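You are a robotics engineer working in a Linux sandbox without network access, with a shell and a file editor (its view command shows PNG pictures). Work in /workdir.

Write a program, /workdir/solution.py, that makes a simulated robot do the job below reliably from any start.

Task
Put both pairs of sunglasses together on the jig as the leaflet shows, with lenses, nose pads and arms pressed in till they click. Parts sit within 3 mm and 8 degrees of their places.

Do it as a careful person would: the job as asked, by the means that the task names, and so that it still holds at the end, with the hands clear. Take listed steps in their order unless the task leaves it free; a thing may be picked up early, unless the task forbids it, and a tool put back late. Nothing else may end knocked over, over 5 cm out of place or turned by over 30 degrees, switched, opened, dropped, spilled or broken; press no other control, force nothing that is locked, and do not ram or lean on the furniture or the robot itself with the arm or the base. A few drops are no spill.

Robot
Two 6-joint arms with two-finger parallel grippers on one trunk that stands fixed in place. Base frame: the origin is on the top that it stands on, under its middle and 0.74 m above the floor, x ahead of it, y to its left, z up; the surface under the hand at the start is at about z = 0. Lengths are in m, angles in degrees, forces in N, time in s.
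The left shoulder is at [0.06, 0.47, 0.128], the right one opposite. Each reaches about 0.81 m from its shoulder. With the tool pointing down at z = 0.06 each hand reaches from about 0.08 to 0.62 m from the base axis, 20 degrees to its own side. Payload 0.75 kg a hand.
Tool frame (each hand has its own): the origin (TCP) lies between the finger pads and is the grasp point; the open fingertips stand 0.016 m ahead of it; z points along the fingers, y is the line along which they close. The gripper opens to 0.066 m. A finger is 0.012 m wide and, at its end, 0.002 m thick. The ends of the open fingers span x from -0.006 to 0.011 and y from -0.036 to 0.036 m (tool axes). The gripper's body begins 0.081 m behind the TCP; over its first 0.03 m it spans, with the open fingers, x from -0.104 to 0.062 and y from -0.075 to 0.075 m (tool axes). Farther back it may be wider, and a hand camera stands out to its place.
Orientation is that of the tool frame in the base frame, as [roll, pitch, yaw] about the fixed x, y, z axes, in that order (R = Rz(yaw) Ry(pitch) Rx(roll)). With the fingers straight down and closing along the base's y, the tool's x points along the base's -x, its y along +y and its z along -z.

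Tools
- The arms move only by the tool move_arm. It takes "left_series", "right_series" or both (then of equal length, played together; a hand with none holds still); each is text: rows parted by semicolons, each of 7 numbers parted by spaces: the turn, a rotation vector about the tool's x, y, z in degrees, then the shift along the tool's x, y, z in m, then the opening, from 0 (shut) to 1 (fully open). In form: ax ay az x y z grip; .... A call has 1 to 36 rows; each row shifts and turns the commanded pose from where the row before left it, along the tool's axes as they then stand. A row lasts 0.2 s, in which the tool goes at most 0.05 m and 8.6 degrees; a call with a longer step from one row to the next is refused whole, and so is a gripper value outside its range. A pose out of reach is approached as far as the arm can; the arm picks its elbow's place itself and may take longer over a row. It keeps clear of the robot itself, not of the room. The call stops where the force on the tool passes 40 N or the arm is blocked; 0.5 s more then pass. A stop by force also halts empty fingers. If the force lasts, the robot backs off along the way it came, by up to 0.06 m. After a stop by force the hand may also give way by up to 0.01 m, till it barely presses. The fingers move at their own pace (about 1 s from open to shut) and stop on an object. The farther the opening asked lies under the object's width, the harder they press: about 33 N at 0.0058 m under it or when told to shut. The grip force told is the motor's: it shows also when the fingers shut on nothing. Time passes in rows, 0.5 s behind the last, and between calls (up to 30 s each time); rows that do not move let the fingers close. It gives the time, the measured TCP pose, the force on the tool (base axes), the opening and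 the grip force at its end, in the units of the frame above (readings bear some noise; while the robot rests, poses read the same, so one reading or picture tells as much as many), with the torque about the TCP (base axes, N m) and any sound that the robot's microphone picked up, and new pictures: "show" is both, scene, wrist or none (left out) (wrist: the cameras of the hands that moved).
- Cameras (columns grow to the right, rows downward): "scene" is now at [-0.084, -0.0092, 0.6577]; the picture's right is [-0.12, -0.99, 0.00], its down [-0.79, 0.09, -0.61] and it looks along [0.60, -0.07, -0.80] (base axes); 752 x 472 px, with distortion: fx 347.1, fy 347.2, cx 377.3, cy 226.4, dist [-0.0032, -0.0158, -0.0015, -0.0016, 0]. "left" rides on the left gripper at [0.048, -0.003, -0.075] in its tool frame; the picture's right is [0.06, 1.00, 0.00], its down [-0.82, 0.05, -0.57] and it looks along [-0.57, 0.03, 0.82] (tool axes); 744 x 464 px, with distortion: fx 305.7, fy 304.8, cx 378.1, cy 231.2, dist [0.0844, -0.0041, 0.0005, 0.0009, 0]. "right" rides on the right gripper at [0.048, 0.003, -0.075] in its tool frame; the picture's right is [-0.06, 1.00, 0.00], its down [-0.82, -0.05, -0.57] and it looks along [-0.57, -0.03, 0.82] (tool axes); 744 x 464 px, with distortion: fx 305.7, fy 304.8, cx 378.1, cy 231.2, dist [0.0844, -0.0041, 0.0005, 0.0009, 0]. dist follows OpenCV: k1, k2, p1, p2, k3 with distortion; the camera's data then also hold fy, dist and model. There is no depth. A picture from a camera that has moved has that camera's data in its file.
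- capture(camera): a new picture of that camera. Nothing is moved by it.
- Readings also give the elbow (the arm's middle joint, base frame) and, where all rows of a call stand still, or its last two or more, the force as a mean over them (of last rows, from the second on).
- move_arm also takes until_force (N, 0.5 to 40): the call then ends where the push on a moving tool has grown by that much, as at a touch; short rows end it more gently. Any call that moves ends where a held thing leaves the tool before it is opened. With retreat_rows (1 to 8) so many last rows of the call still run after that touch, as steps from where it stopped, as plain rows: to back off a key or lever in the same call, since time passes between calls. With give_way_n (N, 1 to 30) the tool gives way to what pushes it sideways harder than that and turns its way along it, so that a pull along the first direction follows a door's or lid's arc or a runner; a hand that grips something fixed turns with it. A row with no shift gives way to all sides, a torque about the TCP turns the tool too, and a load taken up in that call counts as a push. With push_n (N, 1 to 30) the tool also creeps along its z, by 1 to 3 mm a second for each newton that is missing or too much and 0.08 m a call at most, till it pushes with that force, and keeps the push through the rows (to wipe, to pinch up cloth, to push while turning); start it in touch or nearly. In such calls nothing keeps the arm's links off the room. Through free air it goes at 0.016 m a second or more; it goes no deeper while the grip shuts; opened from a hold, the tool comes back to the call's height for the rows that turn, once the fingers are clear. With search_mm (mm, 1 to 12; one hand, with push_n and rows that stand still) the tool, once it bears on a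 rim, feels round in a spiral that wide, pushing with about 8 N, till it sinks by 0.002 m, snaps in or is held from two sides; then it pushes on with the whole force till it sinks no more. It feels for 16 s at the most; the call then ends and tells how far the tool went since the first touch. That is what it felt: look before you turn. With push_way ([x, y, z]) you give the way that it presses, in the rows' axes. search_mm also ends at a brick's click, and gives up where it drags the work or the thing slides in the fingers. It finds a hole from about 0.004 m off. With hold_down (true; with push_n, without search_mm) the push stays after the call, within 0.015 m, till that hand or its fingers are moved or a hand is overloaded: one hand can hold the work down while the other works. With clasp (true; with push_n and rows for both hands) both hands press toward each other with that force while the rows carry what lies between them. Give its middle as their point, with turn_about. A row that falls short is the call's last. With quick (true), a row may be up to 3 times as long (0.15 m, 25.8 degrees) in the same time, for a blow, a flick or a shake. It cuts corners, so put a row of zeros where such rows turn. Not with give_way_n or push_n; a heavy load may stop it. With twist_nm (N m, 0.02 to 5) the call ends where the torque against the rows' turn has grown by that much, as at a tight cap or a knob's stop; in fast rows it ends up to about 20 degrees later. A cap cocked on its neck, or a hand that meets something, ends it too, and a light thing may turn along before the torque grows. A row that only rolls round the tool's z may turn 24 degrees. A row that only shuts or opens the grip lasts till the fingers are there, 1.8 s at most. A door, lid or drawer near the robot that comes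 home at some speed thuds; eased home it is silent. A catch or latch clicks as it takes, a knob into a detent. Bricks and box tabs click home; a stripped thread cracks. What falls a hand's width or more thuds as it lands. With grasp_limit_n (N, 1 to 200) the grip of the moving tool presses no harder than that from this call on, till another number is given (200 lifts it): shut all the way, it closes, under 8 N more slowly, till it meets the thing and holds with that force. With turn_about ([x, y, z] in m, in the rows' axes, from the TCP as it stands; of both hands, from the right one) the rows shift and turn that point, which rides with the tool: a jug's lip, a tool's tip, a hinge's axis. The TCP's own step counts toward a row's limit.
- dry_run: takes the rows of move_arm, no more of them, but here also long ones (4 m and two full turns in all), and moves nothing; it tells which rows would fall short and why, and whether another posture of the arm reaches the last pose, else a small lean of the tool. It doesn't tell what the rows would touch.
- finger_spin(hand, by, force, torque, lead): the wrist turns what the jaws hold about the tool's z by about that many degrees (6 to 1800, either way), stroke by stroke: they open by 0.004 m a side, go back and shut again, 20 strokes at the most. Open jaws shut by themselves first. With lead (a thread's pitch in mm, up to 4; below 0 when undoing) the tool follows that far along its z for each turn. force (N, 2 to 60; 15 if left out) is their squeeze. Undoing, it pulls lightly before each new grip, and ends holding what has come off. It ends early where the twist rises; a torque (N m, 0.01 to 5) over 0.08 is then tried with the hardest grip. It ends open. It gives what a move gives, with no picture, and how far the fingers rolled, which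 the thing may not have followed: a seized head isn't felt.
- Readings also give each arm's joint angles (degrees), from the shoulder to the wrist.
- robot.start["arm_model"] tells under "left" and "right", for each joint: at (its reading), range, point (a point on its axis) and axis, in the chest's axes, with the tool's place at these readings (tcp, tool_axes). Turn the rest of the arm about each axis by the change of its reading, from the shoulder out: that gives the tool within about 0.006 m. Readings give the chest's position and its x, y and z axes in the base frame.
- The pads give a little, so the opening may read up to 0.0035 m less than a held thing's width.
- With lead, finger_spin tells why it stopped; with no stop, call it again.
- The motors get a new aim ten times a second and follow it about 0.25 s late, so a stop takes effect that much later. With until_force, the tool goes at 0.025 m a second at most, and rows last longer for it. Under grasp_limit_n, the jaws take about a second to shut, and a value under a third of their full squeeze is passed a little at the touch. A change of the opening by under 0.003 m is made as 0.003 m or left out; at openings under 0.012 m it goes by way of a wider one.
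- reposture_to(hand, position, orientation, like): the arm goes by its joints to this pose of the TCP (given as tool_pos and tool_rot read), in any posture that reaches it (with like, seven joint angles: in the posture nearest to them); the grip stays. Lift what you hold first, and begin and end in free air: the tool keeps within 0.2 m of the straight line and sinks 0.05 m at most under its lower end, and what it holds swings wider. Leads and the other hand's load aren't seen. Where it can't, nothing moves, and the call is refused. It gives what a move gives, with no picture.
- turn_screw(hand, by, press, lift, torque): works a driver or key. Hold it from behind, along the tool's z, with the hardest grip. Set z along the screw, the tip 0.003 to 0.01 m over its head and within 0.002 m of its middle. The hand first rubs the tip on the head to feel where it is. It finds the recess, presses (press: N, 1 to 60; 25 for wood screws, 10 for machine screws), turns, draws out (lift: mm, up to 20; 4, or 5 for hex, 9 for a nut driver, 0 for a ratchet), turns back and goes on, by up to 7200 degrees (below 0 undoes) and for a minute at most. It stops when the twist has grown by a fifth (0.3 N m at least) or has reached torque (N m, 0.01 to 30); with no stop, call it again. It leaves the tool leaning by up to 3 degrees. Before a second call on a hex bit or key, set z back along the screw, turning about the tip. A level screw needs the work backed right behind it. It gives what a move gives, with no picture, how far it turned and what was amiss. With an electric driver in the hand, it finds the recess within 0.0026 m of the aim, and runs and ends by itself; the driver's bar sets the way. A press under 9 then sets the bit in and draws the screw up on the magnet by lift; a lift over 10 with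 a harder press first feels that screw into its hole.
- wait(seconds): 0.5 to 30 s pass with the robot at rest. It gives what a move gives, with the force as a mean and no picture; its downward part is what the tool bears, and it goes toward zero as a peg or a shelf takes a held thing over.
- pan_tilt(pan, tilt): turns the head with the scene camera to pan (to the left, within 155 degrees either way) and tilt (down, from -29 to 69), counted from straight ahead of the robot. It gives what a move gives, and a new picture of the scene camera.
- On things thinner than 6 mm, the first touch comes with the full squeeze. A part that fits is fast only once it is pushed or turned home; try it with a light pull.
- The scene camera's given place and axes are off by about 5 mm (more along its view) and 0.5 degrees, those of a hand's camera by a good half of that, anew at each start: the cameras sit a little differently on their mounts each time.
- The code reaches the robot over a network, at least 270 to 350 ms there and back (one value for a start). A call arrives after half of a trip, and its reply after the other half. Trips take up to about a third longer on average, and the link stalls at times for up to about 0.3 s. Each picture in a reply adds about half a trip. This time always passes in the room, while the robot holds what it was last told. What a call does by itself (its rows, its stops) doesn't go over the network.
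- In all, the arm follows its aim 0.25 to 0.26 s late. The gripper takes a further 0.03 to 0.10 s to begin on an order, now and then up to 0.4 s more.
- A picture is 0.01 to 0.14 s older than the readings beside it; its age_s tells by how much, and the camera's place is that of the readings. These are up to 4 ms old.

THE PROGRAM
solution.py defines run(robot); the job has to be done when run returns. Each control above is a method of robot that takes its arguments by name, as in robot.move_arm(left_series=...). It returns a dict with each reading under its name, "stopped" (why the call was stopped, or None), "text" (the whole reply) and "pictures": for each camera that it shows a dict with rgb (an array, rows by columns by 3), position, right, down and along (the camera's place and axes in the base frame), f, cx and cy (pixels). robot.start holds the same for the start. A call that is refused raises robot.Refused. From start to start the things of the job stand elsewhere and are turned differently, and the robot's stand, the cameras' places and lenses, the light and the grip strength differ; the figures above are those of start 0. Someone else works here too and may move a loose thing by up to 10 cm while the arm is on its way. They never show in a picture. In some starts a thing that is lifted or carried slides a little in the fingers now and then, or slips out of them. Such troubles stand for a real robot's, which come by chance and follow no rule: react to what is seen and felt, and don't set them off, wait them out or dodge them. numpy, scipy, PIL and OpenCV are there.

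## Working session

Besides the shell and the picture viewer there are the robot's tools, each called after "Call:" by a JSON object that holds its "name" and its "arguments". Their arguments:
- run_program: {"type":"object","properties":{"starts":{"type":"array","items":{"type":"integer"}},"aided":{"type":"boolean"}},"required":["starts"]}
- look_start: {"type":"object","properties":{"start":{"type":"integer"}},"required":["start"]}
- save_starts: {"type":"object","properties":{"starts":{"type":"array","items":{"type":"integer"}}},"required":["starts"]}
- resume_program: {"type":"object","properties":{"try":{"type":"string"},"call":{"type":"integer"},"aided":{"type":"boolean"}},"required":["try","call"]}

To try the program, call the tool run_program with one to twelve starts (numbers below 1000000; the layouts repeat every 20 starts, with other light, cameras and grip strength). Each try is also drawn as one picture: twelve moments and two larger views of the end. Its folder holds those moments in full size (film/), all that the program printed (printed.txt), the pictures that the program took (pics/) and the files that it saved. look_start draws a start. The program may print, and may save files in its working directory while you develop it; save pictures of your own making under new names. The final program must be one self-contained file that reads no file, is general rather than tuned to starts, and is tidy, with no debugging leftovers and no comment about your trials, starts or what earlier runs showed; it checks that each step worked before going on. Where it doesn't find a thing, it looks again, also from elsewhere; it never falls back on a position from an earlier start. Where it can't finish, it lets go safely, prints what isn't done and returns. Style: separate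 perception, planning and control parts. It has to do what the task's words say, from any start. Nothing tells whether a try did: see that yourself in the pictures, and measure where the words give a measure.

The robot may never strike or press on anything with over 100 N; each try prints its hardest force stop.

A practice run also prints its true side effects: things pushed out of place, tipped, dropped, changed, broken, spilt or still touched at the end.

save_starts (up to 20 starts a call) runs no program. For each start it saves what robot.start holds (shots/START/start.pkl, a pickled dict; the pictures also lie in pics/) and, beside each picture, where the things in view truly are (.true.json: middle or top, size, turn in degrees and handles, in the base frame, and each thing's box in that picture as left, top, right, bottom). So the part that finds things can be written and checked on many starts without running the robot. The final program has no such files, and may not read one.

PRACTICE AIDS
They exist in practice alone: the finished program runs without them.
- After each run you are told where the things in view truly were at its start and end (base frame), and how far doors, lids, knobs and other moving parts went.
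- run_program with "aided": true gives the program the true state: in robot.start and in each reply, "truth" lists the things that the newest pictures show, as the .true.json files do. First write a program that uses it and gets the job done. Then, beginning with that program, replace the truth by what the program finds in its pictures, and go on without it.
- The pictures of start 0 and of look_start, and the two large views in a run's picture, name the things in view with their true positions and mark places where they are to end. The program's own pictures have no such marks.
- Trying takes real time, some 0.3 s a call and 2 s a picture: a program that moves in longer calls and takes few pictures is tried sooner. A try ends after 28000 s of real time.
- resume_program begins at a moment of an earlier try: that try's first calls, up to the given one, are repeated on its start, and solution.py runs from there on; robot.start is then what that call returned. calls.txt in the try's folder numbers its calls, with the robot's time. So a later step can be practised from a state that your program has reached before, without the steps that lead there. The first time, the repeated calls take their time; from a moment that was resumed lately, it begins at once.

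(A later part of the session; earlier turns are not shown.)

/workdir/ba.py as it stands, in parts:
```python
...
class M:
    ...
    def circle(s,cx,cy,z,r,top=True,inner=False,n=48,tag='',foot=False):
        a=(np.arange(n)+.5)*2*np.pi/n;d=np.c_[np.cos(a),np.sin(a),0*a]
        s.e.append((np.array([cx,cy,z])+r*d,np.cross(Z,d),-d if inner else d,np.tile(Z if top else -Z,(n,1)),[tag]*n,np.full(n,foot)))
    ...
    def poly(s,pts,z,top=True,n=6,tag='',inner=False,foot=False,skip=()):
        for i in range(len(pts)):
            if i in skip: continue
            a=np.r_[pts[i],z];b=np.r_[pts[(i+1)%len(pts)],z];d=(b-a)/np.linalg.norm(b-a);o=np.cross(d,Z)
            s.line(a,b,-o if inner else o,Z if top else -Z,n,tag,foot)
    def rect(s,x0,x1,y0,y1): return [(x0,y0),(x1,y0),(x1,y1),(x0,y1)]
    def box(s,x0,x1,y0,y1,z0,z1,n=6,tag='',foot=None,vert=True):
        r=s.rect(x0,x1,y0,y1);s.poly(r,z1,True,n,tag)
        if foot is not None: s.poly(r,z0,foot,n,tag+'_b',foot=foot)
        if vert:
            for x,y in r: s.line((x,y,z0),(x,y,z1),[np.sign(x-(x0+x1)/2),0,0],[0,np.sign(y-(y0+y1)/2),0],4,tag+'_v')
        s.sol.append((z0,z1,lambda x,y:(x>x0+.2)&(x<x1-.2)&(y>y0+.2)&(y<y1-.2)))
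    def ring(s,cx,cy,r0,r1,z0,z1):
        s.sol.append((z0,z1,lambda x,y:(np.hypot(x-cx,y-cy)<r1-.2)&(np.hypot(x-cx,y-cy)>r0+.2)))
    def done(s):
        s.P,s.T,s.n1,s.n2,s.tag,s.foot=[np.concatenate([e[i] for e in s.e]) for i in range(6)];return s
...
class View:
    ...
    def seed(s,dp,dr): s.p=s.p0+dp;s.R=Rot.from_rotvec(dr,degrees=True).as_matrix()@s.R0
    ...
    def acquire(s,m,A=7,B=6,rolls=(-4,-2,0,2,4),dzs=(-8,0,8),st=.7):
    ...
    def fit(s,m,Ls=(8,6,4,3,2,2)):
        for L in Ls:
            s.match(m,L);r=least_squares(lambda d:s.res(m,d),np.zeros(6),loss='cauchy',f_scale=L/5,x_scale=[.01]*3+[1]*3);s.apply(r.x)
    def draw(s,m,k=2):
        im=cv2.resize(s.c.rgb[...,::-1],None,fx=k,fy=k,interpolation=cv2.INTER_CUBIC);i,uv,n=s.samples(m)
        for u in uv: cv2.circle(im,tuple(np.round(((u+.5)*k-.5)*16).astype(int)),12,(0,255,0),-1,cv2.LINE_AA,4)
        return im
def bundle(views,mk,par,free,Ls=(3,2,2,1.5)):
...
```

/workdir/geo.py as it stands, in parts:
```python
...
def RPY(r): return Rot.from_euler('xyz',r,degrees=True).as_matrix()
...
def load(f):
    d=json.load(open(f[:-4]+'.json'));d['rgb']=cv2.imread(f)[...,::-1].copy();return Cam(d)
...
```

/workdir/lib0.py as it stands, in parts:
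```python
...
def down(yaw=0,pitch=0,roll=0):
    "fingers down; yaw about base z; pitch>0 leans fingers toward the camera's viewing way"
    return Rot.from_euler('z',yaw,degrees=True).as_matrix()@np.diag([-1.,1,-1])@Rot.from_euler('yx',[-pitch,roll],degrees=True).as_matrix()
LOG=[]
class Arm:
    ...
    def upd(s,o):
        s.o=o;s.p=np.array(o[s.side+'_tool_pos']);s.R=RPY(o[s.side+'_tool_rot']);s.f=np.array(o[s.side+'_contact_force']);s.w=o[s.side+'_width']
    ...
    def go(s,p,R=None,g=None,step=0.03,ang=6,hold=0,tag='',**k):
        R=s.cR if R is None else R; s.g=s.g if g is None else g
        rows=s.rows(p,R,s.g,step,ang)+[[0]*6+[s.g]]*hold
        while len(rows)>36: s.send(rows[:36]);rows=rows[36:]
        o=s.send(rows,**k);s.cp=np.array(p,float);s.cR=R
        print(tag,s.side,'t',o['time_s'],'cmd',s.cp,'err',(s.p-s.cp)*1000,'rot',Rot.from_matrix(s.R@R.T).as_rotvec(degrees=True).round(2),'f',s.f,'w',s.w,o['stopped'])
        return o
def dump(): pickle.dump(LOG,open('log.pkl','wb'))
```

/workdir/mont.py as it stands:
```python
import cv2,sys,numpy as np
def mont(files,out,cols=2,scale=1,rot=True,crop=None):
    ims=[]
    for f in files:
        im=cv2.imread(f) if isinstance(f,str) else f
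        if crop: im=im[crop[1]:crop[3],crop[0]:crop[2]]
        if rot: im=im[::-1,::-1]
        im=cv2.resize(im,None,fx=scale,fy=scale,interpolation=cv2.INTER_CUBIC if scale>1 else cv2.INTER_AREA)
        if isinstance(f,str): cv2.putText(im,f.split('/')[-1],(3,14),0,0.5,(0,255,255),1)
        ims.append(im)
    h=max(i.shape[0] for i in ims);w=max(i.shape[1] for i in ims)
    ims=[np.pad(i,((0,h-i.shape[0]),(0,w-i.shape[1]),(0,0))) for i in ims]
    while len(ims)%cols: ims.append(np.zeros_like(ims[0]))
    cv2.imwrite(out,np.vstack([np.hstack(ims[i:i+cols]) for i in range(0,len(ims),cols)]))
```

```bash
cd /workdir; python3 - <<'E'
import json,numpy as np,collections
D=collections.defaultdict(list)
for i in range(20):
    th={}
    for c in ['scene','left','right']:
        for t in json.load(open(f'shots/{i}/pics/000_{c}.true.json'))['things']: th[(t['name'],tuple(t['centre']))]=t
    th=list(th.values())
    for b in th:
        if 'board' in b['name']:
            a=np.radians(b['yaw']+90);R=np.array([[np.cos(a),np.sin(a)],[-np.sin(a),np.cos(a)]])
            for t in th:
                d=R@(np.array(t['centre'][:2])-b['centre'][:2])*1000
                if t is not b and np.abs(d).max()<85: D[(t['name'].split()[-1],int(np.sign(round(d[1]/20))))].append([*d,t['centre'][2]*1000,t['yaw']-b['yaw'],t['tilt'],*np.array(t['size'])*1000,*np.array(t['foot_top_z'])*1000])
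np.set_printoptions(precision=2,suppress=True,linewidth=150)
for k,v in D.items(): print(k,len(v),np.mean(v,0),np.std(v,0)[:5])
E
cat > ba_board.py <<'E'
from ba import *
from mont import mont
par=dict(W=84.6,h=10,kx=65,kd=10,kw=55,kz=44,lx=8,ly=50,lr=23,lz0=22,lz1=25,fx=-55,e=34,ro=27.5,z0=20,z1=25,rs=23.3,ri=20.3,zl=22.5,
 sx=13,sy=66,sw=4.5,sd=6.5,sz=31,hw=2.1,hd=3.8,bx0=8,bx1=18,bz=25,
 px1=18.5,px0=8.5,pxt=-2.5,pw=8.7,pz0=20,pz1=30,pi0=4,pi1=6.5,cw=18,cd=16,cz=20)
def front(m,g,x0,dz=0):
    for s in (-1,1):
        y=s*g.e
        m.circle(x0,y,g.z1+dz,g.ro,tag='ro');m.circle(x0,y,g.z0+dz,g.ro,top=False,tag='rob')
        m.circle(x0,y,g.z1+dz,g.rs,inner=True,tag='rs');m.circle(x0,y,g.zl+dz,g.ri,inner=True,tag='ri')
        m.ring(x0,y,g.rs,g.ro,g.z0+dz,g.z1+dz);m.ring(x0,y,g.ri,g.ro,g.z0+dz,g.zl+dz)
        y=s*g.sy;x=x0+g.sx
        m.box(x-g.sd,x+g.sd,y-g.sw,y+g.sw,g.z0+dz,g.sz+dz,tag='sock',foot=False)
        m.poly(m.rect(x-g.hd,x+g.hd,y-g.hw,y+g.hw),g.sz+dz+.01,inner=True,tag='hole',n=4)
        m.sol.append((g.z0+dz,g.z1+dz,lambda X,Y,x=x,s=s:(abs(X-x)<g.sd)&(Y*s>58)&(Y*s<64)))
    m.poly(m.rect(x0+g.bx0,x0+g.bx1,-8,8),g.bz+dz,tag='bridge',skip=(0,2))
    m.sol.append((g.z0+dz,g.bz+dz,lambda X,Y:(X>x0+g.bx0+.2)&(X<x0+g.bx1-.2)&(abs(Y)<12)))
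def mk(p):
    g=type('P',(),p);m=M();m.box(-g.W,g.W,-g.W,g.W,0,g.h,n=30,tag='plate',vert=False,foot=True)
    m.box(g.kx-g.kd,g.kx+g.kd,-g.kw,g.kw,g.h,g.kz,n=14,tag='rack')
    for s in (-1,1):
        m.circle(g.lx,s*g.ly,g.lz1,g.lr,tag='lens');m.circle(g.lx,s*g.ly,g.lz0,g.lr,top=False,tag='lensb');m.ring(g.lx,s*g.ly,-1,g.lr,g.lz0,g.lz1)
        m.sol.append((g.h,g.cz,lambda X,Y,s=s:(abs(X-g.fx)<g.cd)&(abs(Y-s*g.e)<g.cw)))
    front(m,g,g.fx)
    q=[(g.px1,-g.pw),(g.px1,g.pw),(g.pxt,g.pw),(g.pxt,g.pi1),(g.px0,g.pi0),(g.px0,-g.pi0),(g.pxt,-g.pi1),(g.pxt,-g.pw)]
    m.poly(q,g.pz1,tag='pad',skip=(2,6));m.sol.append((g.pz0,g.pz1,lambda X,Y:(X>g.px0+.2)&(X<g.px1-.2)&(abs(Y)<g.pw-.2)))
    return m.done()
if __name__=='__main__':
    fs=[f'runs/003_start0/pics/{n}_right.png' for n in ['019','020','021']]+[f'runs/004_start0/pics/{n}_right.png' for n in ['028','029','031','033','035','036','038','039','040']]
    V=[View(f,(0.293,-0.315,-8)) for f in fs];m=mk(par)
    for v in V: v.seed([8,0,-7],[-1.5,-1.2,2.2]);print(v.acquire(m,4,4,(-1,0,1),(-6,-3,0,3),.5));v.fit(m,(7,6,5,4,3,2))
    free=[k for k in par if k not in ('ly','lx','lz1','cw','cd','cz','pz0')]
    bundle(V,mk,par,free,(4,4,3));
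    for v in V: v.fit(mk(par),(5,4,3,2))
    bundle(V,mk,par,free)
    pickle.dump((par,V),open('board.pkl','wb'))
    mont([V[1].draw(mk(par),2)[0:760],V[4].draw(mk(par),2)[0:460]],'pics/a.png',cols=1)
E
python3 ba_board.py | tail -13
```

```text
('front', 0) 37 [-55.02  -0.06  26.     0.     0.   141.    55.    11.    20.    31.  ] [0.38 0.53 0.   0.   0.  ]
('lens', 1) 37 [ 7.93 50.03 23.    0.    0.   46.   46.    3.   22.   25.  ] [0.49 0.39 0.   0.   0.  ]
('lens', -1) 37 [  8.07 -49.99  23.     0.     0.    46.    46.     3.    22.    25.  ] [0.49 0.37 0.   0.   0.  ]
('pad', 0) 37 [ 7.49  0.06 25.    0.    0.   17.   21.   10.   20.   30.  ] [0.43 0.39 0.   0.   0.  ]
('arm', 1) 37 [ 52.15  34.97  80.     0.     1.     6.    33.   140.     9.   150.  ] [0.44 0.53 0.   0.   0.  ]
('arm', -1) 36 [ 52.17 -35.12  80.     0.     1.     6.    33.   140.     9.   150.  ] [0.48 0.54 0.   0.   0.  ]
W=84.88(0.07) h=10.03(0.12) kx=65.11(0.06) kd=11.97(0.03) kw=59.89(0.04) kz=44.70(0.06) lr=22.98(0.02) lz0=24.19(0.08) fx=-55.13(0.04) e=33.54(0.02) ro=27.52(0.02) z0=21.68(0.08) z1=26.55(0.06) rs=23.19(0.03) ri=20.83(0.02) zl=23.99(0.07) sx=12.99(0.03) sy=65.62(0.04) sw=4.82(0.03) sd=6.30(0.03) sz=31.98(0.07) hw=2.00(0.03) hd=3.50(0.04) bx0=6.49(0.07) bx1=15.39(0.06) bz=26.51(0.10) px1=17.71(0.05) px0=8.05(0.06) pxt=-2.61(1.29) pw=8.65(0.03) pz1=30.82(0.06) pi0=2.77(0.13) pi1=5.53(0.35)
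003_start0/pics/019_right.png 458 med 0.14 dp [ 8.9 -2.1 -7.3] dr [-1.8 -0.7  2.4]
003_start0/pics/020_right.png 442 med 0.17 dp [ 8.5 -2.1 -7.4] dr [-1.7 -0.5  2.8]
003_start0/pics/021_right.png 587 med 0.23 dp [14.4 -0.9 -1.9] dr [-1.6 -1.6  2.2]
004_start0/pics/028_right.png 563 med 0.21 dp [ 0.6  9.9 -2.8] dr [-1.7  0.2  2.5]
004_start0/pics/029_right.png 383 med 0.58 dp [ 7.8 -2.8 -0.5] dr [0.4 2.2 4. ]
004_start0/pics/031_right.png 444 med 0.23 dp [ 0.1 12.2 -0.9] dr [-1.4  0.3  2.6]
004_start0/pics/033_right.png 421 med 0.22 dp [ 2.5  7.3 -4.1] dr [-2.2 -0.8  2. ]
004_start0/pics/035_right.png 455 med 0.20 dp [-2.8  5.2 -5.3] dr [-2.  -0.4  2.1]
004_start0/pics/036_right.png 265 med 0.15 dp [ 7.8  3.4 -6.2] dr [-2.  -0.7  2. ]
004_start0/pics/038_right.png 143 med 0.13 dp [ 8.9 -0.9 -6.8] dr [-2.1 -0.4  2.1]
004_start0/pics/039_right.png 175 med 0.11 dp [11.1 -1.7 -5. ] dr [-2.2 -1.   2.2]
004_start0/pics/040_right.png 176 med 0.20 dp [12.4 -1.  -2.3] dr [-2.1 -0.9  2.5]
```

```bash
cd /workdir; cat > t.py <<'E'
from ba_board import *
par,V=pickle.load(open('board.pkl','rb'))
for k in ['lz0','z0','z1','zl','sz','bz','pz1','kz','h']: par[k]-=0.6
par.update(lz1=24.5,lz0=21.5,pxt=-3,px1=17.7,pi0=3,pi1=6.5)
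m=mk(par)
V[4].seed([0,12,1],[-1.5,0.3,2.5]);V[4].acquire(m,2,2,(0,),(-2,0,2),.3)
for v in V: v.fit(m,(4,3,2))
free=[k for k in par if k not in ('ly','lx','lz1','lz0','cw','cd','cz','pz0')]
bundle(V,mk,par,free,(2,2,1.5))
pickle.dump((par,V),open('board2.pkl','wb'))
mont([V[1].draw(mk(par),3)[0:1000,450:1900],V[4].draw(mk(par),3)[0:620,450:1900]],'pics/a.png',cols=1)
E
python3 t.py | head -1
```

```text
W=84.98(0.05) h=8.58(0.06) kx=64.99(0.06) kd=11.98(0.03) kw=59.94(0.04) kz=43.54(0.06) lr=22.53(0.02) fx=-55.29(0.04) e=33.60(0.02) ro=27.55(0.02) z0=20.04(0.07) z1=25.00(0.05) rs=23.23(0.03) ri=20.87(0.02) zl=22.45(0.06) sx=13.04(0.03) sy=65.72(0.04) sw=4.82(0.03) sd=6.24(0.03) sz=30.45(0.06) hw=1.99(0.03) hd=3.53(0.04) bx0=6.48(0.07) bx1=15.40(0.06) bz=24.99(0.10) px1=17.59(0.05) px0=7.94(0.06) pxt=-3.26(1.29) pw=8.65(0.03) pz1=29.51(0.06) pi0=2.79(0.12) pi1=5.65(0.35)
```

View /workdir/pics/a.png

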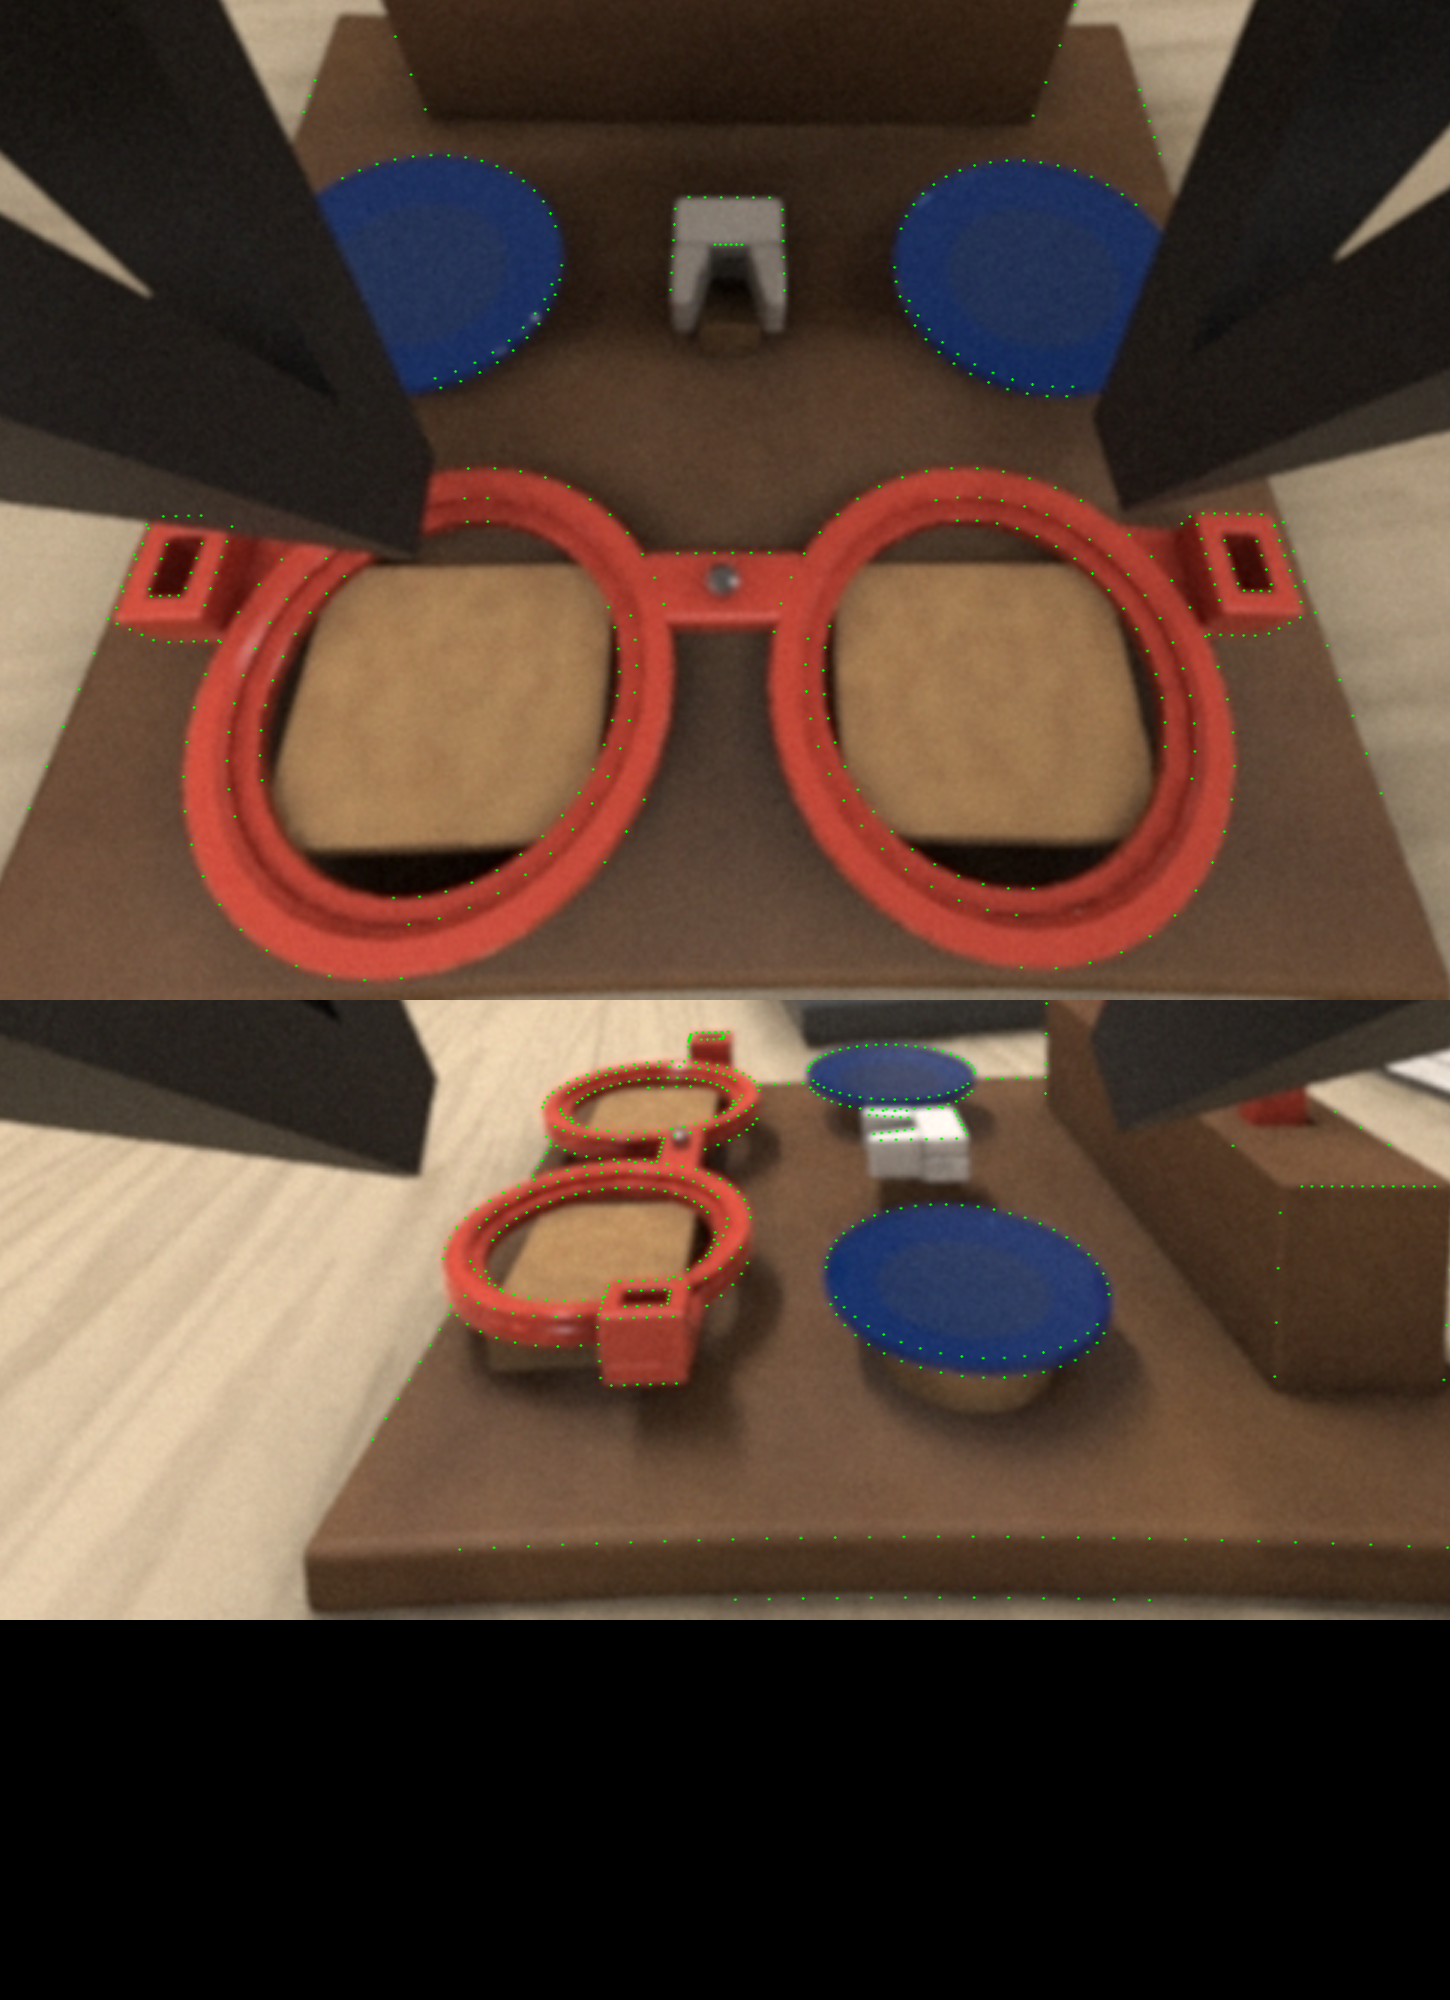

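```bash
cd /workdir; cat > body.py <<'E'
def run(robot):
    L=Arm(robot,'left');R=Arm(robot,'right')
    W=dict(show='wrist',hold=1)
    CM=[]
    L.go([0.22,0.08,0.2],down(0,0))
    R.go([0.20,-0.12,0.2],down(0,0))
    for A in (L,R):
        A.go(A.cp+[0,0,-0.1])
        for g in (1,.8,.6,.4,.2,0): A.go(A.cp,g=g,hold=5,show='wrist')
        A.go(A.cp+[0,0,0.1],g=1,hold=4)
    L.go([0.22,0.28,0.2],down(0,0))
    p0=np.array([0.335,-0.085,0.09])
    R.go(p0)
    for ax in range(3):
        for k in [1,2,3,4,5,4,3,2,1,0,-1,-2,-3,-4,-5,-4,-3,-2,-1,0]:
            R.go(p0+np.eye(3)[ax]*k*0.002,tag='H',**W);LOG[-1]['cmd']=(R.cp,R.cR)
    for ax in range(3):
        for k in [1,2,3,2,1,0,-1,-2,-3,-2,-1,0]:
            R.go(p0,Rot.from_rotvec(np.eye(3)[ax]*k*0.7,degrees=True).as_matrix()@down(),tag='R',**W);LOG[-1]['cmd']=(R.cp,R.cR)
    for i in range(4): LOG.append(robot.wait(seconds=3))
    for o in LOG:
        for p in o.get('pictures',{}).values(): p.pop('rgb')
    dump()
E
cat lib0.py body.py | sed 's/^        print(tag.*$//' > solution.py
```

```text
(no output)
```

Call:
{"name": "run_program", "arguments": {"starts": [0]}}

```text
start 0: the program ran to its end; ended at 195 s after 120 calls; force stops 0; side effects: none; picture: runs/005_start0/film.png
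truly, at the start (base frame, m): tortoiseshell sunglasses front middle [0.232, 0.282, 0.026], turned -88.0 degrees; coral sunglasses front middle [0.239, -0.307, 0.026], turned -98.0 degrees; green lens middle [0.293, 0.334, 0.023], turned -88.0 degrees; green lens middle [0.297, 0.234, 0.023], turned -88.0 degrees; orange nose pad middle [0.294, 0.284, 0.025], turned -88.0 degrees; tortoiseshell sunglasses arm middle [0.338, 0.32, 0.08], turned -88.0 degrees; tortoiseshell sunglasses arm middle [0.34, 0.25, 0.08], turned -88.0 degrees; blue lens middle [0.308, -0.266, 0.023], turned -98.0 degrees; blue lens middle [0.294, -0.365, 0.023], turned -98.0 degrees; white nose pad middle [0.301, -0.316, 0.025], turned -98.0 degrees; coral sunglasses arm middle [0.35, -0.288, 0.08], turned -98.0 degrees; coral sunglasses arm middle [0.34, -0.357, 0.08], turned -98.0 degrees; sunglasses jig middle [0.35, 0.0, 0.018], turned -90.0 degrees; tortoiseshell parts board middle [0.287, 0.284, 0.022], turned -88.0 degrees; leaflet middle [0.556, -0.084, 0.133], turned -85.0 degrees; coral parts board middle [0.293, -0.315, 0.022], turned -98.0 degrees
truly, at the end (base frame, m): tortoiseshell sunglasses front middle [0.232, 0.282, 0.026], turned -88.0 degrees; coral sunglasses front middle [0.239, -0.307, 0.026], turned -98.0 degrees; green lens middle [0.293, 0.334, 0.023], turned -88.0 degrees; green lens middle [0.297, 0.234, 0.023], turned -88.0 degrees; orange nose pad middle [0.294, 0.284, 0.025], turned -88.0 degrees; tortoiseshell sunglasses arm middle [0.338, 0.32, 0.08], turned -88.0 degrees; tortoiseshell sunglasses arm middle [0.34, 0.25, 0.08], turned -88.0 degrees; blue lens middle [0.308, -0.266, 0.023], turned -98.0 degrees; blue lens middle [0.294, -0.365, 0.023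], turned -98.0 degrees; white nose pad middle [0.301, -0.316, 0.025], turned -98.0 degrees; coral sunglasses arm middle [0.35, -0.288, 0.08], turned -98.0 degrees; coral sunglasses arm middle [0.34, -0.357, 0.08], turned -98.0 degrees; sunglasses jig middle [0.35, 0.0, 0.018], turned -90.0 degrees; tortoiseshell parts board middle [0.287, 0.284, 0.022], turned -88.0 degrees; leaflet middle [0.556, -0.084, 0.133], turned -85.0 degrees; coral parts board middle [0.293, -0.315, 0.022], turned -98.0 degrees
```

```bash
cd /workdir; python3 -c "import matplotlib; print(matplotlib.__version__)"; cat > kin.py <<'E'
from geo import *
AM=pickle.load(open('/workdir/shots/0/start.pkl','rb'))['arm_model']
J=[0,1,3,4,5,6]
def fk(side,q):
    m=AM[side];R=np.eye(3);t=np.zeros(3);pts=[];axs=[]
    for k,j in enumerate(J):
        a=np.array(m['axis'][j]);a/=np.linalg.norm(a);p=np.array(m['point'][j]);pts.append(R@p+t+[0,0,.128]);axs.append(R@a)
        r=Rot.from_rotvec(a*(q[k]-m['at'][j]),degrees=True).as_matrix();t=t+R@(p-r@p);R=R@r
    P=R@m['tcp']+t+[0,0,.128];T=np.array(m['tool_axes']).T;u,_,v=np.linalg.svd(T)
    Jc=np.array([np.r_[np.cross(a,P-p),a] for a,p in zip(axs,pts)]).T
    return P,R@u@v,Jc
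def ik(side,P,R,q):
    q=np.array(q,float)
    for _ in range(6):
        p,r,Jc=fk(side,q);q+=np.degrees(np.linalg.solve(Jc,np.r_[P-p,Rot.from_matrix(R@r.T).as_rotvec()]))
    return q
E
cat > t.py <<'E'
from ba_jig import *
from kin import *
import glob
par,_=pickle.load(open('jig.pkl','rb'));m=mk(par)
L=[o for o in pickle.load(open('runs/005_start0/log.pkl','rb')) if 'cmd' in o]
fs=sorted(glob.glob('runs/005_start0/pics/*right.png'))[-len(L):]
dp,dr=np.array([8.5,-1.5,-13.5]),np.array([-1.7,-1.1,2.1]);out=[]
for o,f in zip(L,fs):
    v=View(f,(0.35,0,0));v.seed(dp,dr);v.fit(m,(5,3,2,1.5))
    p=np.array(o['right_tool_pos']);R=RPY(o['right_tool_rot']);q0=np.array(o['right_joint angles'])[J]
    D=v.R@v.R0.T;pt=(v.p/1000+[.35,0,0])+D@(p-v.c.p);Rt=D@R
    dp=v.p-v.p0;dr=Rot.from_matrix(D).as_rotvec(degrees=True)
    out.append(np.r_[(o['cmd'][0]-[.335,-.085,.09])*1e3,(p-[.335,-.085,.09])*1e3,(pt-p)*1e3,dr,ik('right',*o['cmd'],q0),ik('right',p,R,q0),ik('right',pt,Rt,q0)])
out=np.array(out);np.save('hyst.npy',out)
np.set_printoptions(precision=1,linewidth=200)
for r in out[:60:2]: print(r[:3],r[3:6],r[6:9],r[9:12],np.array2string(r[12:18]-out[0,12:18],precision=2),np.array2string(r[18:24]-r[12:18],precision=2))
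for r in out[60::3]: print(r[3:6],r[6:9],r[9:12],np.array2string(r[12:18]-out[0,12:18],precision=2),np.array2string(r[18:24]-r[12:18],precision=2))
for o in pickle.load(open('runs/005_start0/log.pkl','rb'))[-5:]: print(o['right_tool_pos'])
E
python3 t.py
```

```text
[2. 0. 0.] [ 0.1 -1.8  2.3] [ 10.   -2.1 -12.7] [-1.7 -1.2  2.2] [0. 0. 0. 0. 0. 0.] [ 0.   -0.64  0.59  0.14  0.03 -0.04]
[6. 0. 0.] [ 3.2 -0.7  2. ] [ 10.   -2.2 -12.6] [-1.7 -1.2  2.2] [-0.39  0.46 -0.75 -0.    0.3  -0.39] [ 0.17 -0.65  0.67  0.12 -0.18  0.14]
[10.  0.  0.] [ 7.9 -1.1  2. ] [ 10.   -2.1 -12.7] [-1.7 -1.1  2.1] [-0.78  0.92 -1.52 -0.    0.6  -0.78] [ 0.04 -0.59  0.58  0.21 -0.09 -0.11]
[6. 0. 0.] [ 7.7 -0.3  2.2] [ 10.   -2.  -12.6] [-1.7 -1.2  2.1] [-0.39  0.46 -0.75 -0.    0.3  -0.39] [-0.24 -0.08 -0.31  0.12  0.22 -0.37]
[2. 0. 0.] [ 3.5  0.3 -0.9] [  9.8  -2.3 -12.7] [-1.7 -1.2  2.2] [ 0. -0.  0. -0.  0.  0.] [-0.19  0.35 -0.39  0.17  0.16 -0.34]
[-2.  0.  0.] [-0.2  0.3 -3.9] [  9.8  -2.3 -12.8] [-1.6 -1.1  2.2] [ 0.39 -0.45  0.74  0.   -0.29  0.39] [-0.22  0.79 -0.52  0.16  0.21 -0.26]
[-6.  0.  0.] [-4.  -0.4 -6. ] [  9.8  -2.3 -12.8] [-1.6 -1.2  2.2] [ 0.79 -0.89  1.46  0.   -0.57  0.79] [-0.29  1.06 -0.54  0.15  0.31 -0.33]
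[-10.   0.   0.] [-8.3 -0.3 -6.7] [  9.9  -2.4 -12.8] [-1.6 -1.1  2.3] [ 1.19 -1.33  2.17  0.   -0.84  1.19] [-0.26  1.08 -0.42  0.15  0.18 -0.4 ]
[-6.  0.  0.] [-8.4 -0.4 -6.3] [  9.9  -2.2 -12.8] [-1.6 -1.1  2.2] [ 0.79 -0.89  1.46  0.   -0.57  0.79] [ 0.15  0.59  0.29  0.15 -0.05  0.  ]
[-2.  0.  0.] [-4.7 -1.2 -3.9] [ 10.   -2.3 -12.9] [-1.6 -1.2  2.2] [ 0.39 -0.45  0.74  0.   -0.29  0.39] [ 0.11  0.15  0.54  0.18 -0.07  0.05]
[0. 2. 0.] [-1.4  0.3  0.3] [  9.9  -2.2 -12.8] [-1.6 -1.2  2.2] [ 0.34  0.09 -0.15  0.    0.06  0.34] [-0.07 -0.42  0.63  0.23 -0.17 -0.14]
[0. 6. 0.] [0.  3.1 2. ] [  9.8  -2.2 -12.6] [-1.6 -1.1  2.2] [ 0.61  0.73 -1.2   0.    0.47  0.61] [-0.28 -0.64  0.66  0.2  -0.12 -0.34]
[ 0. 10.  0.] [-0.9  7.6  2.3] [ 10.2  -2.1 -12.7] [-1.7 -1.1  2.1] [ 0.89  1.37 -2.27  0.    0.89  0.89] [-0.16 -0.68  0.68  0.2  -0.1  -0.31]
[0. 6. 0.] [-0.7  7.7  1.7] [  9.8  -2.3 -12.6] [-1.6 -1.2  2.2] [ 0.61  0.73 -1.2   0.    0.47  0.61] [ 0.1   0.03 -0.39  0.2   0.25 -0.05]
[0. 2. 0.] [-0.8  3.9 -2.8] [  9.8  -2.1 -12.8] [-1.6 -1.3  2.2] [ 0.34  0.09 -0.15  0.    0.06  0.34] [ 0.12  0.63 -0.49  0.22  0.25  0.06]
[ 0. -2.  0.] [-1.1 -0.5 -7.3] [  9.7  -2.3 -12.6] [-1.6 -1.2  2.2] [ 0.06 -0.54  0.88  0.   -0.34  0.06] [ 0.16  1.09 -0.33  0.15  0.08  0.11]
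[ 0. -6.  0.] [-0.8 -4.8 -6.1] [  9.7  -2.3 -12.8] [-1.6 -1.1  2.2] [-0.23 -1.16  1.9  -0.   -0.74 -0.23] [ 0.08  0.95 -0.34  0.2   0.14  0.02]
[  0. -10.   0.] [-1.  -8.7 -6.4] [  9.7  -2.3 -12.8] [-1.7 -1.1  2.2] [-0.52 -1.77  2.9  -0.   -1.12 -0.52] [ 0.1   1.05 -0.43  0.22  0.28  0.04]
[ 0. -6.  0.] [-1.  -8.8 -5.9] [  9.7  -2.3 -12.8] [-1.7 -1.2  2.2] [-0.23 -1.16  1.9  -0.   -0.74 -0.23] [-0.18  0.3   0.69  0.2  -0.23 -0.24]
[ 0. -2.  0.] [-1.1 -5.6 -2.1] [  9.8  -2.2 -12.8] [-1.7 -1.2  2.2] [ 0.06 -0.54  0.88  0.   -0.34  0.06] [-0.24 -0.3   0.91  0.22 -0.21 -0.3 ]
[0. 0. 2.] [-0.5 -2.6  1.9] [ 10.   -2.1 -12.6] [-1.6 -1.2  2.2] [ 0.2  -0.33  0.15  0.    0.18  0.2 ] [-0.23 -0.44  0.73  0.23 -0.26 -0.29]
[0. 0. 6.] [-0.7 -2.7  5.1] [  9.8  -1.8 -12.9] [-1.7 -1.1  2.2] [ 0.2  -0.55 -0.29 -0.    0.84  0.2 ] [-0.2  -0.29  0.64  0.19 -0.1  -0.25]
[ 0.  0. 10.] [-0.4 -2.   7.9] [  9.9  -2.4 -12.8] [-1.6 -1.2  2.1] [ 0.2  -0.75 -0.75 -0.    1.5   0.2 ] [-0.18 -0.08  0.55  0.19 -0.21 -0.23]
[0. 0. 6.] [-0.2 -1.2  8.2] [ 10.1  -2.1 -12.7] [-1.6 -1.1  2.2] [ 0.2  -0.55 -0.29 -0.    0.84  0.2 ] [-0.13 -0.25 -0.03  0.17  0.4  -0.18]
[0. 0. 2.] [ 0.9 -0.1  6.3] [ 10.   -2.2 -12.5] [-1.6 -1.1  2.2] [ 0.2  -0.33  0.15  0.    0.18  0.2 ] [-0.16 -0.4  -0.19  0.16  0.21 -0.2 ]
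[ 0.  0. -2.] [1.  0.7 4.8] [ 10.   -2.2 -12.5] [-1.6 -1.1  2.2] [ 0.2  -0.11  0.59  0.   -0.47  0.2 ] [-0.15 -0.61 -0.35  0.26  0.27 -0.22]
[ 0.  0. -6.] [1.1 0.5 2.1] [  9.7  -2.1 -12.8] [-1.7 -1.2  2.2] [ 0.2   0.11  1.01  0.   -1.12  0.2 ] [-0.17 -0.81 -0.29  0.23  0.27 -0.23]
[  0.   0. -10.] [ 1.3  0.5 -1.7] [  9.8  -2.2 -12.7] [-1.7 -1.2  2.2] [ 0.2   0.35  1.42  0.   -1.77  0.2 ] [-0.19 -0.81 -0.32  0.23  0.31 -0.26]
[ 0.  0. -6.] [ 0.9  0.4 -2.2] [  9.8  -2.2 -12.3] [-1.7 -1.2  2.2] [ 0.2   0.11  1.01  0.   -1.12  0.2 ] [-0.16 -0.51  0.09  0.26 -0.26 -0.24]
[ 0.  0. -2.] [-0.8 -2.1 -2.3] [  9.8  -2.1 -12.9] [-1.6 -1.2  2.2] [ 0.2  -0.11  0.59  0.   -0.47  0.2 ] [-0.17 -0.28  0.53  0.25 -0.07 -0.24]
[-1.  -0.3 -1.5] [  9.6  -2.1 -12.7] [-1.6 -1.2  2.2] [ 0.02 -0.61  1.    0.43 -0.96 -0.1 ] [-0.01  0.19 -0.01  0.22  0.22 -0.07]
[-0.5 -1.5 -6.2] [  9.9  -2.2 -13.1] [-1.7 -1.2  2.2] [-0.15 -0.98  1.62  0.86 -1.77 -0.4 ] [-0.22  0.51  0.41  0.42 -0.25 -0.55]
[-0.1 -1.9  1.7] [  9.9  -2.2 -12.6] [-1.6 -1.3  2.2] [ 0.37  0.16 -0.26 -0.42  0.67  0.48] [-0.28 -0.64  0.71  0.38 -0.42 -0.48]
[-0.1  0.2  2.1] [ 10.2  -2.5 -12.4] [-1.6 -1.1  2.2] [ 0.54  0.55 -0.9  -0.83  1.49  0.75] [-0.03 -0.11 -0.24  0.14  0.32 -0.08]
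[-0.9  0.5 -4. ] [  9.5  -2.2 -12.7] [-1.6 -1.3  2.2] [-0.04  0.05 -0.08  0.59  0.44 -0.2 ] [ 0.08  0.33  0.25  0.11 -0.39  0.14]
[ 0.2 -0.5 -0.7] [  9.5  -2.2 -13. ] [-1.6 -1.3  2.2] [-0.28  0.33 -0.53  1.17  1.03 -0.59] [-0.21 -0.    0.15  0.37 -0.12 -0.4 ]
[ 0.5 -0.1 -5.4] [  9.9  -2.2 -12.6] [-1.6 -1.2  2.2] [ 0.44 -0.5   0.82 -0.6  -0.73  0.6 ] [-0.2   0.83 -0.3   0.35  0.19 -0.5 ]
[-1.9 -1.1 -6.4] [ 10.   -2.2 -12.5] [-1.7 -1.2  2.2] [ 0.68 -0.77  1.27 -1.2  -1.3   1.02] [ 0.03  0.49  0.47  0.21 -0.21 -0.02]
[-2.3 -1.4 -2. ] [ 10.   -2.3 -12.7] [-1.6 -1.1  2.2] [ 0.2  -0.23  0.37 -0.   -0.14 -0.5 ] [ 0.13 -0.12  0.6  -0.01 -0.12  0.34]
[-0.9 -1.4 -1.1] [  9.7  -2.  -12.6] [-1.6 -1.2  2.2] [ 0.2  -0.23  0.37 -0.   -0.14 -1.2 ] [-0.11 -0.14  0.44  0.25 -0.13 -0.38]
[0.3 0.  0. ] [  9.9  -2.4 -12.8] [-1.6 -1.1  2.2] [ 0.2  -0.23  0.37  0.   -0.15  0.9 ] [-0.1  -0.13  0.22  0.18 -0.33 -0.25]
[ 0.1 -0.1  0. ] [ 10.   -2.4 -12.8] [-1.6 -1.2  2.2] [ 0.2  -0.23  0.37  0.   -0.15  1.6 ] [-0.06 -0.12  0.19  0.12 -0.24  0.1 ]
[0.3351, -0.0852, 0.09]
[0.335, -0.0853, 0.09]
[0.335, -0.0853, 0.09]
[0.335, -0.0853, 0.09]
[0.3349, -0.0854, 0.09]Traceback (most recent call last):
  File "<string>", line 1, in <module>
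    import matplotlib; print(matplotlib.__version__)
    ^^^^^^^^^^^^^^^^^
ModuleNotFoundError: No module named 'matplotlib'
```

```bash
cd /workdir; cat > body.py <<'E'
def run(robot):
    R=Arm(robot,'right')
    p0=np.array([0.335,-0.085,0.09])
    def e(): return ((R.p-R.cp)*1000).round(1)
    R.go(p0);print('first',e())
    for i in range(8): R.go(p0,hold=0);print(' zero row',R.o['time_s'],e(),R.f)
    R.go(p0+[0,0,0.03]);R.go(p0);print('again',e())
    for i in range(6): R.upd(robot.wait(seconds=2));print(' wait',R.o['time_s'],e())
    for h in (3,8,15,30):
        R.go(p0+[0,0,0.03]);R.go(p0,hold=h);print('hold',h,e())
        R.go(p0+[0.02,0.02,0]);R.go(p0,hold=h);print('hold',h,e())
    R.go(p0+[0,0,0.03]);R.go(p0)
    for i in range(10): R.go(p0,down(0.7*(i%2)),hold=1);print(' yaw',R.o['time_s'],e())
    R.go(p0+[0,0,0.03]);R.go(p0)
    for i in range(10): R.go(p0+[0,0,0.0001*(i%2)],down(0),hold=1);print(' tiny',R.o['time_s'],e())
E
cat lib0.py body.py | sed 's/^        print(tag.*$//' > solution.py
```

```text
(no output)
```

Call:
{"name": "run_program", "arguments": {"starts": [0]}}

```text
start 0: the program ran to its end; ended at 97 s after 57 calls; force stops 0; side effects: none; picture: runs/006_start0/film.png
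truly, at the start (base frame, m): tortoiseshell sunglasses front middle [0.232, 0.282, 0.026], turned -88.0 degrees; coral sunglasses front middle [0.239, -0.307, 0.026], turned -98.0 degrees; green lens middle [0.293, 0.334, 0.023], turned -88.0 degrees; green lens middle [0.297, 0.234, 0.023], turned -88.0 degrees; orange nose pad middle [0.294, 0.284, 0.025], turned -88.0 degrees; tortoiseshell sunglasses arm middle [0.338, 0.32, 0.08], turned -88.0 degrees; tortoiseshell sunglasses arm middle [0.34, 0.25, 0.08], turned -88.0 degrees; blue lens middle [0.308, -0.266, 0.023], turned -98.0 degrees; blue lens middle [0.294, -0.365, 0.023], turned -98.0 degrees; white nose pad middle [0.301, -0.316, 0.025], turned -98.0 degrees; coral sunglasses arm middle [0.35, -0.288, 0.08], turned -98.0 degrees; coral sunglasses arm middle [0.34, -0.357, 0.08], turned -98.0 degrees; sunglasses jig middle [0.35, 0.0, 0.018], turned -90.0 degrees; tortoiseshell parts board middle [0.287, 0.284, 0.022], turned -88.0 degrees; leaflet middle [0.556, -0.084, 0.133], turned -85.0 degrees; coral parts board middle [0.293, -0.315, 0.022], turned -98.0 degrees
truly, at the end (base frame, m): tortoiseshell sunglasses front middle [0.232, 0.282, 0.026], turned -88.0 degrees; coral sunglasses front middle [0.239, -0.307, 0.026], turned -98.0 degrees; green lens middle [0.293, 0.334, 0.023], turned -88.0 degrees; green lens middle [0.297, 0.234, 0.023], turned -88.0 degrees; orange nose pad middle [0.294, 0.284, 0.025], turned -88.0 degrees; tortoiseshell sunglasses arm middle [0.338, 0.32, 0.08], turned -88.0 degrees; tortoiseshell sunglasses arm middle [0.34, 0.25, 0.08], turned -88.0 degrees; blue lens middle [0.308, -0.266, 0.023], turned -98.0 degrees; blue lens middle [0.294, -0.365, 0.023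], turned -98.0 degrees; white nose pad middle [0.301, -0.316, 0.025], turned -98.0 degrees; coral sunglasses arm middle [0.35, -0.288, 0.08], turned -98.0 degrees; coral sunglasses arm middle [0.34, -0.357, 0.08], turned -98.0 degrees; sunglasses jig middle [0.35, 0.0, 0.018], turned -90.0 degrees; leaflet middle [0.556, -0.084, 0.133], turned -85.0 degrees; coral parts board middle [0.293, -0.315, 0.022], turned -98.0 degrees; tortoiseshell parts board middle [0.287, 0.284, 0.022], turned -88.0 degrees
first [-0.2  0.1 -6.1]
 zero row 2.8 [-0.3 -0.1 -6.2] [6.  8.2 0.3]
 zero row 3.8 [-0.4 -0.2 -6.1] [5.7 7.1 0.2]
 zero row 4.8 [-0.4 -0.2 -6.4] [ 6.4  7.4 -0.4]
 zero row 5.9 [-0.5 -0.3 -6.3] [4.8 8.  0.1]
 zero row 6.9 [-0.5 -0.4 -6.2] [5.6 6.8 0. ]
 zero row 7.9 [-0.7 -0.5 -6.3] [ 5.5  6.8 -0.4]
 zero row 8.9 [-0.7 -0.6 -6.2] [4.2 5.9 0.1]
 zero row 10.0 [-0.8 -0.6 -6.1] [ 4.6  5.  -0.9]
again [0.  0.6 5.5]
 wait 14.8 [-0.5 -0.2  4. ]
 wait 17.6 [-0.6 -0.5  3.5]
 wait 20.5 [-1.  -0.4  3.1]
 wait 23.3 [-1.1 -0.5  2.8]
 wait 26.1 [-1.  -0.7  2.5]
 wait 28.9 [-1.1 -0.8  2.3]
hold 3 [0.  0.7 4.7]
hold 3 [ 1.7  0.4 -6.9]
hold 8 [1.1 0.4 2.2]
hold 8 [-0.2  0.2 -6.7]
hold 15 [0.5 1.1 5.8]
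hold 15 [ 0.7  0.6 -6.9]
hold 30 [0.9 1.2 4.7]
hold 30 [-0.1  0.  -7. ]
 yaw 70.9 [-0.1  1.3 -1. ]
 yaw 72.1 [-0.1  1.1 -1.1]
 yaw 73.4 [-0.2  1.  -1.1]
 yaw 74.6 [ 0.5  0.5 -1.2]
 yaw 75.8 [ 0.2  0.9 -1.2]
 yaw 77.0 [-0.1  0.4 -1.2]
 yaw 78.2 [-0.4  1.5 -1.3]
 yaw 79.5 [-0.5  1.4 -1.3]
 yaw 80.7 [-0.5  1.2 -1.4]
 yaw 81.9 [ 0.5  0.3 -1.4]
 tiny 85.2 [0.4 1.4 3.6]
 tiny 86.4 [0.4 1.3 3.4]
 tiny 87.6 [0.4 1.2 3.4]
 tiny 88.8 [0.4 1.1 3.2]
 tiny 90.0 [0.3 1.1 3.2]
 tiny 91.3 [0.3 1.  3. ]
 tiny 92.7 [0.2 0.8 2.8]
 tiny 93.9 [0.1 0.8 2.6]
 tiny 95.1 [0.1 0.7 2.6]
 tiny 96.3 [0.1 0.7 2.5]
```

```bash
cd /workdir; cat $(ls -d runs/* | tail -1)/printed.txt | head -34
```

```text
first [-0.2  0.1 -6.1]
 zero row 2.8 [-0.3 -0.1 -6.2] [6.  8.2 0.3]
 zero row 3.8 [-0.4 -0.2 -6.1] [5.7 7.1 0.2]
 zero row 4.8 [-0.4 -0.2 -6.4] [ 6.4  7.4 -0.4]
 zero row 5.9 [-0.5 -0.3 -6.3] [4.8 8.  0.1]
 zero row 6.9 [-0.5 -0.4 -6.2] [5.6 6.8 0. ]
 zero row 7.9 [-0.7 -0.5 -6.3] [ 5.5  6.8 -0.4]
 zero row 8.9 [-0.7 -0.6 -6.2] [4.2 5.9 0.1]
 zero row 10.0 [-0.8 -0.6 -6.1] [ 4.6  5.  -0.9]
again [0.  0.6 5.5]
 wait 14.8 [-0.5 -0.2  4. ]
 wait 17.6 [-0.6 -0.5  3.5]
 wait 20.5 [-1.  -0.4  3.1]
 wait 23.3 [-1.1 -0.5  2.8]
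 wait 26.1 [-1.  -0.7  2.5]
 wait 28.9 [-1.1 -0.8  2.3]
hold 3 [0.  0.7 4.7]
hold 3 [ 1.7  0.4 -6.9]
hold 8 [1.1 0.4 2.2]
hold 8 [-0.2  0.2 -6.7]
hold 15 [0.5 1.1 5.8]
hold 15 [ 0.7  0.6 -6.9]
hold 30 [0.9 1.2 4.7]
hold 30 [-0.1  0.  -7. ]
 yaw 70.9 [-0.1  1.3 -1. ]
 yaw 72.1 [-0.1  1.1 -1.1]
 yaw 73.4 [-0.2  1.  -1.1]
 yaw 74.6 [ 0.5  0.5 -1.2]
 yaw 75.8 [ 0.2  0.9 -1.2]
 yaw 77.0 [-0.1  0.4 -1.2]
 yaw 78.2 [-0.4  1.5 -1.3]
 yaw 79.5 [-0.5  1.4 -1.3]
 yaw 80.7 [-0.5  1.2 -1.4]
 yaw 81.9 [ 0.5  0.3 -1.4]
```

```bash
cd /workdir; cat > t.py <<'E'
from kin import *
L=[o for o in pickle.load(open('runs/005_start0/log.pkl','rb')) if 'cmd' in o]
H=np.load('hyst.npy');T=[]
for o,r in zip(L,H):
    _,_,Jc=fk('right',r[18:24]);T.append(Jc.T@np.r_[o['right_contact_force'],o['right_moment']])
T=np.array(T);E=np.radians(H[:,18:24]-H[:,12:18])
for j in range(6):
    a,b=np.polyfit(T[:,j],E[:,j],1);print(j,'K',1/a,np.polyfit(E[:,j],T[:,j],1)[0],'off deg',np.degrees(b),'corr',np.corrcoef(E[:,j],T[:,j])[0,1],'tau',np.percentile(T[:,j],[3,97]),'err',np.degrees(np.percentile(E[:,j],[3,97])))
print(fk('right',H[0,18:24])[2])
E
python3 t.py
```

```text
0 K 267.2591836469197 29.411893922547897 off deg -0.08978466205008223 corr 0.33173796539686823 tau [-0.4692  0.3558] err [-0.2858  0.1656]
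1 K -558.3515111914053 -10.918800689745094 off deg 0.05305440791488214 corr -0.13984071032397322 tau [-1.2348  1.3344] err [-0.7448  1.0815]
2 K 276.72670185873403 226.832511819809 off deg 0.14214261012517276 corr 0.9053721215621536 tau [-2.7882  2.642 ] err [-0.4908  0.7895]
3 K -833.1937888094177 -3.2147214825927803 off deg 0.20156959977161906 corr -0.06211531104858472 tau [-0.1942  0.1388] err [-0.0119  0.4219]
4 K -630.1881707870215 -164.6088296111094 off deg -0.01901808655425511 corr -0.5110830055636911 tau [-1.9056  1.5892] err [-0.2926  0.3155]
5 K 15.429684249349002 2.1387407555065985 off deg -0.15448418953818507 corr 0.37230644406614366 tau [-0.0417  0.0298] err [-0.5368  0.2238]
[[-0.3832 -0.0209 -0.1641 -0.156  -0.1168 -0.    ]
 [ 0.2751 -0.029  -0.228   0.1125 -0.162  -0.    ]
 [ 0.     -0.4717 -0.2889  0.0006 -0.      0.    ]
 [ 0.     -0.8116 -0.8116  0.5624 -0.8111 -0.0025]
 [ 0.      0.5842  0.5842  0.7814  0.5849  0.0018]
 [ 1.      0.     -0.     -0.2705  0.0031 -1.    ]]
```

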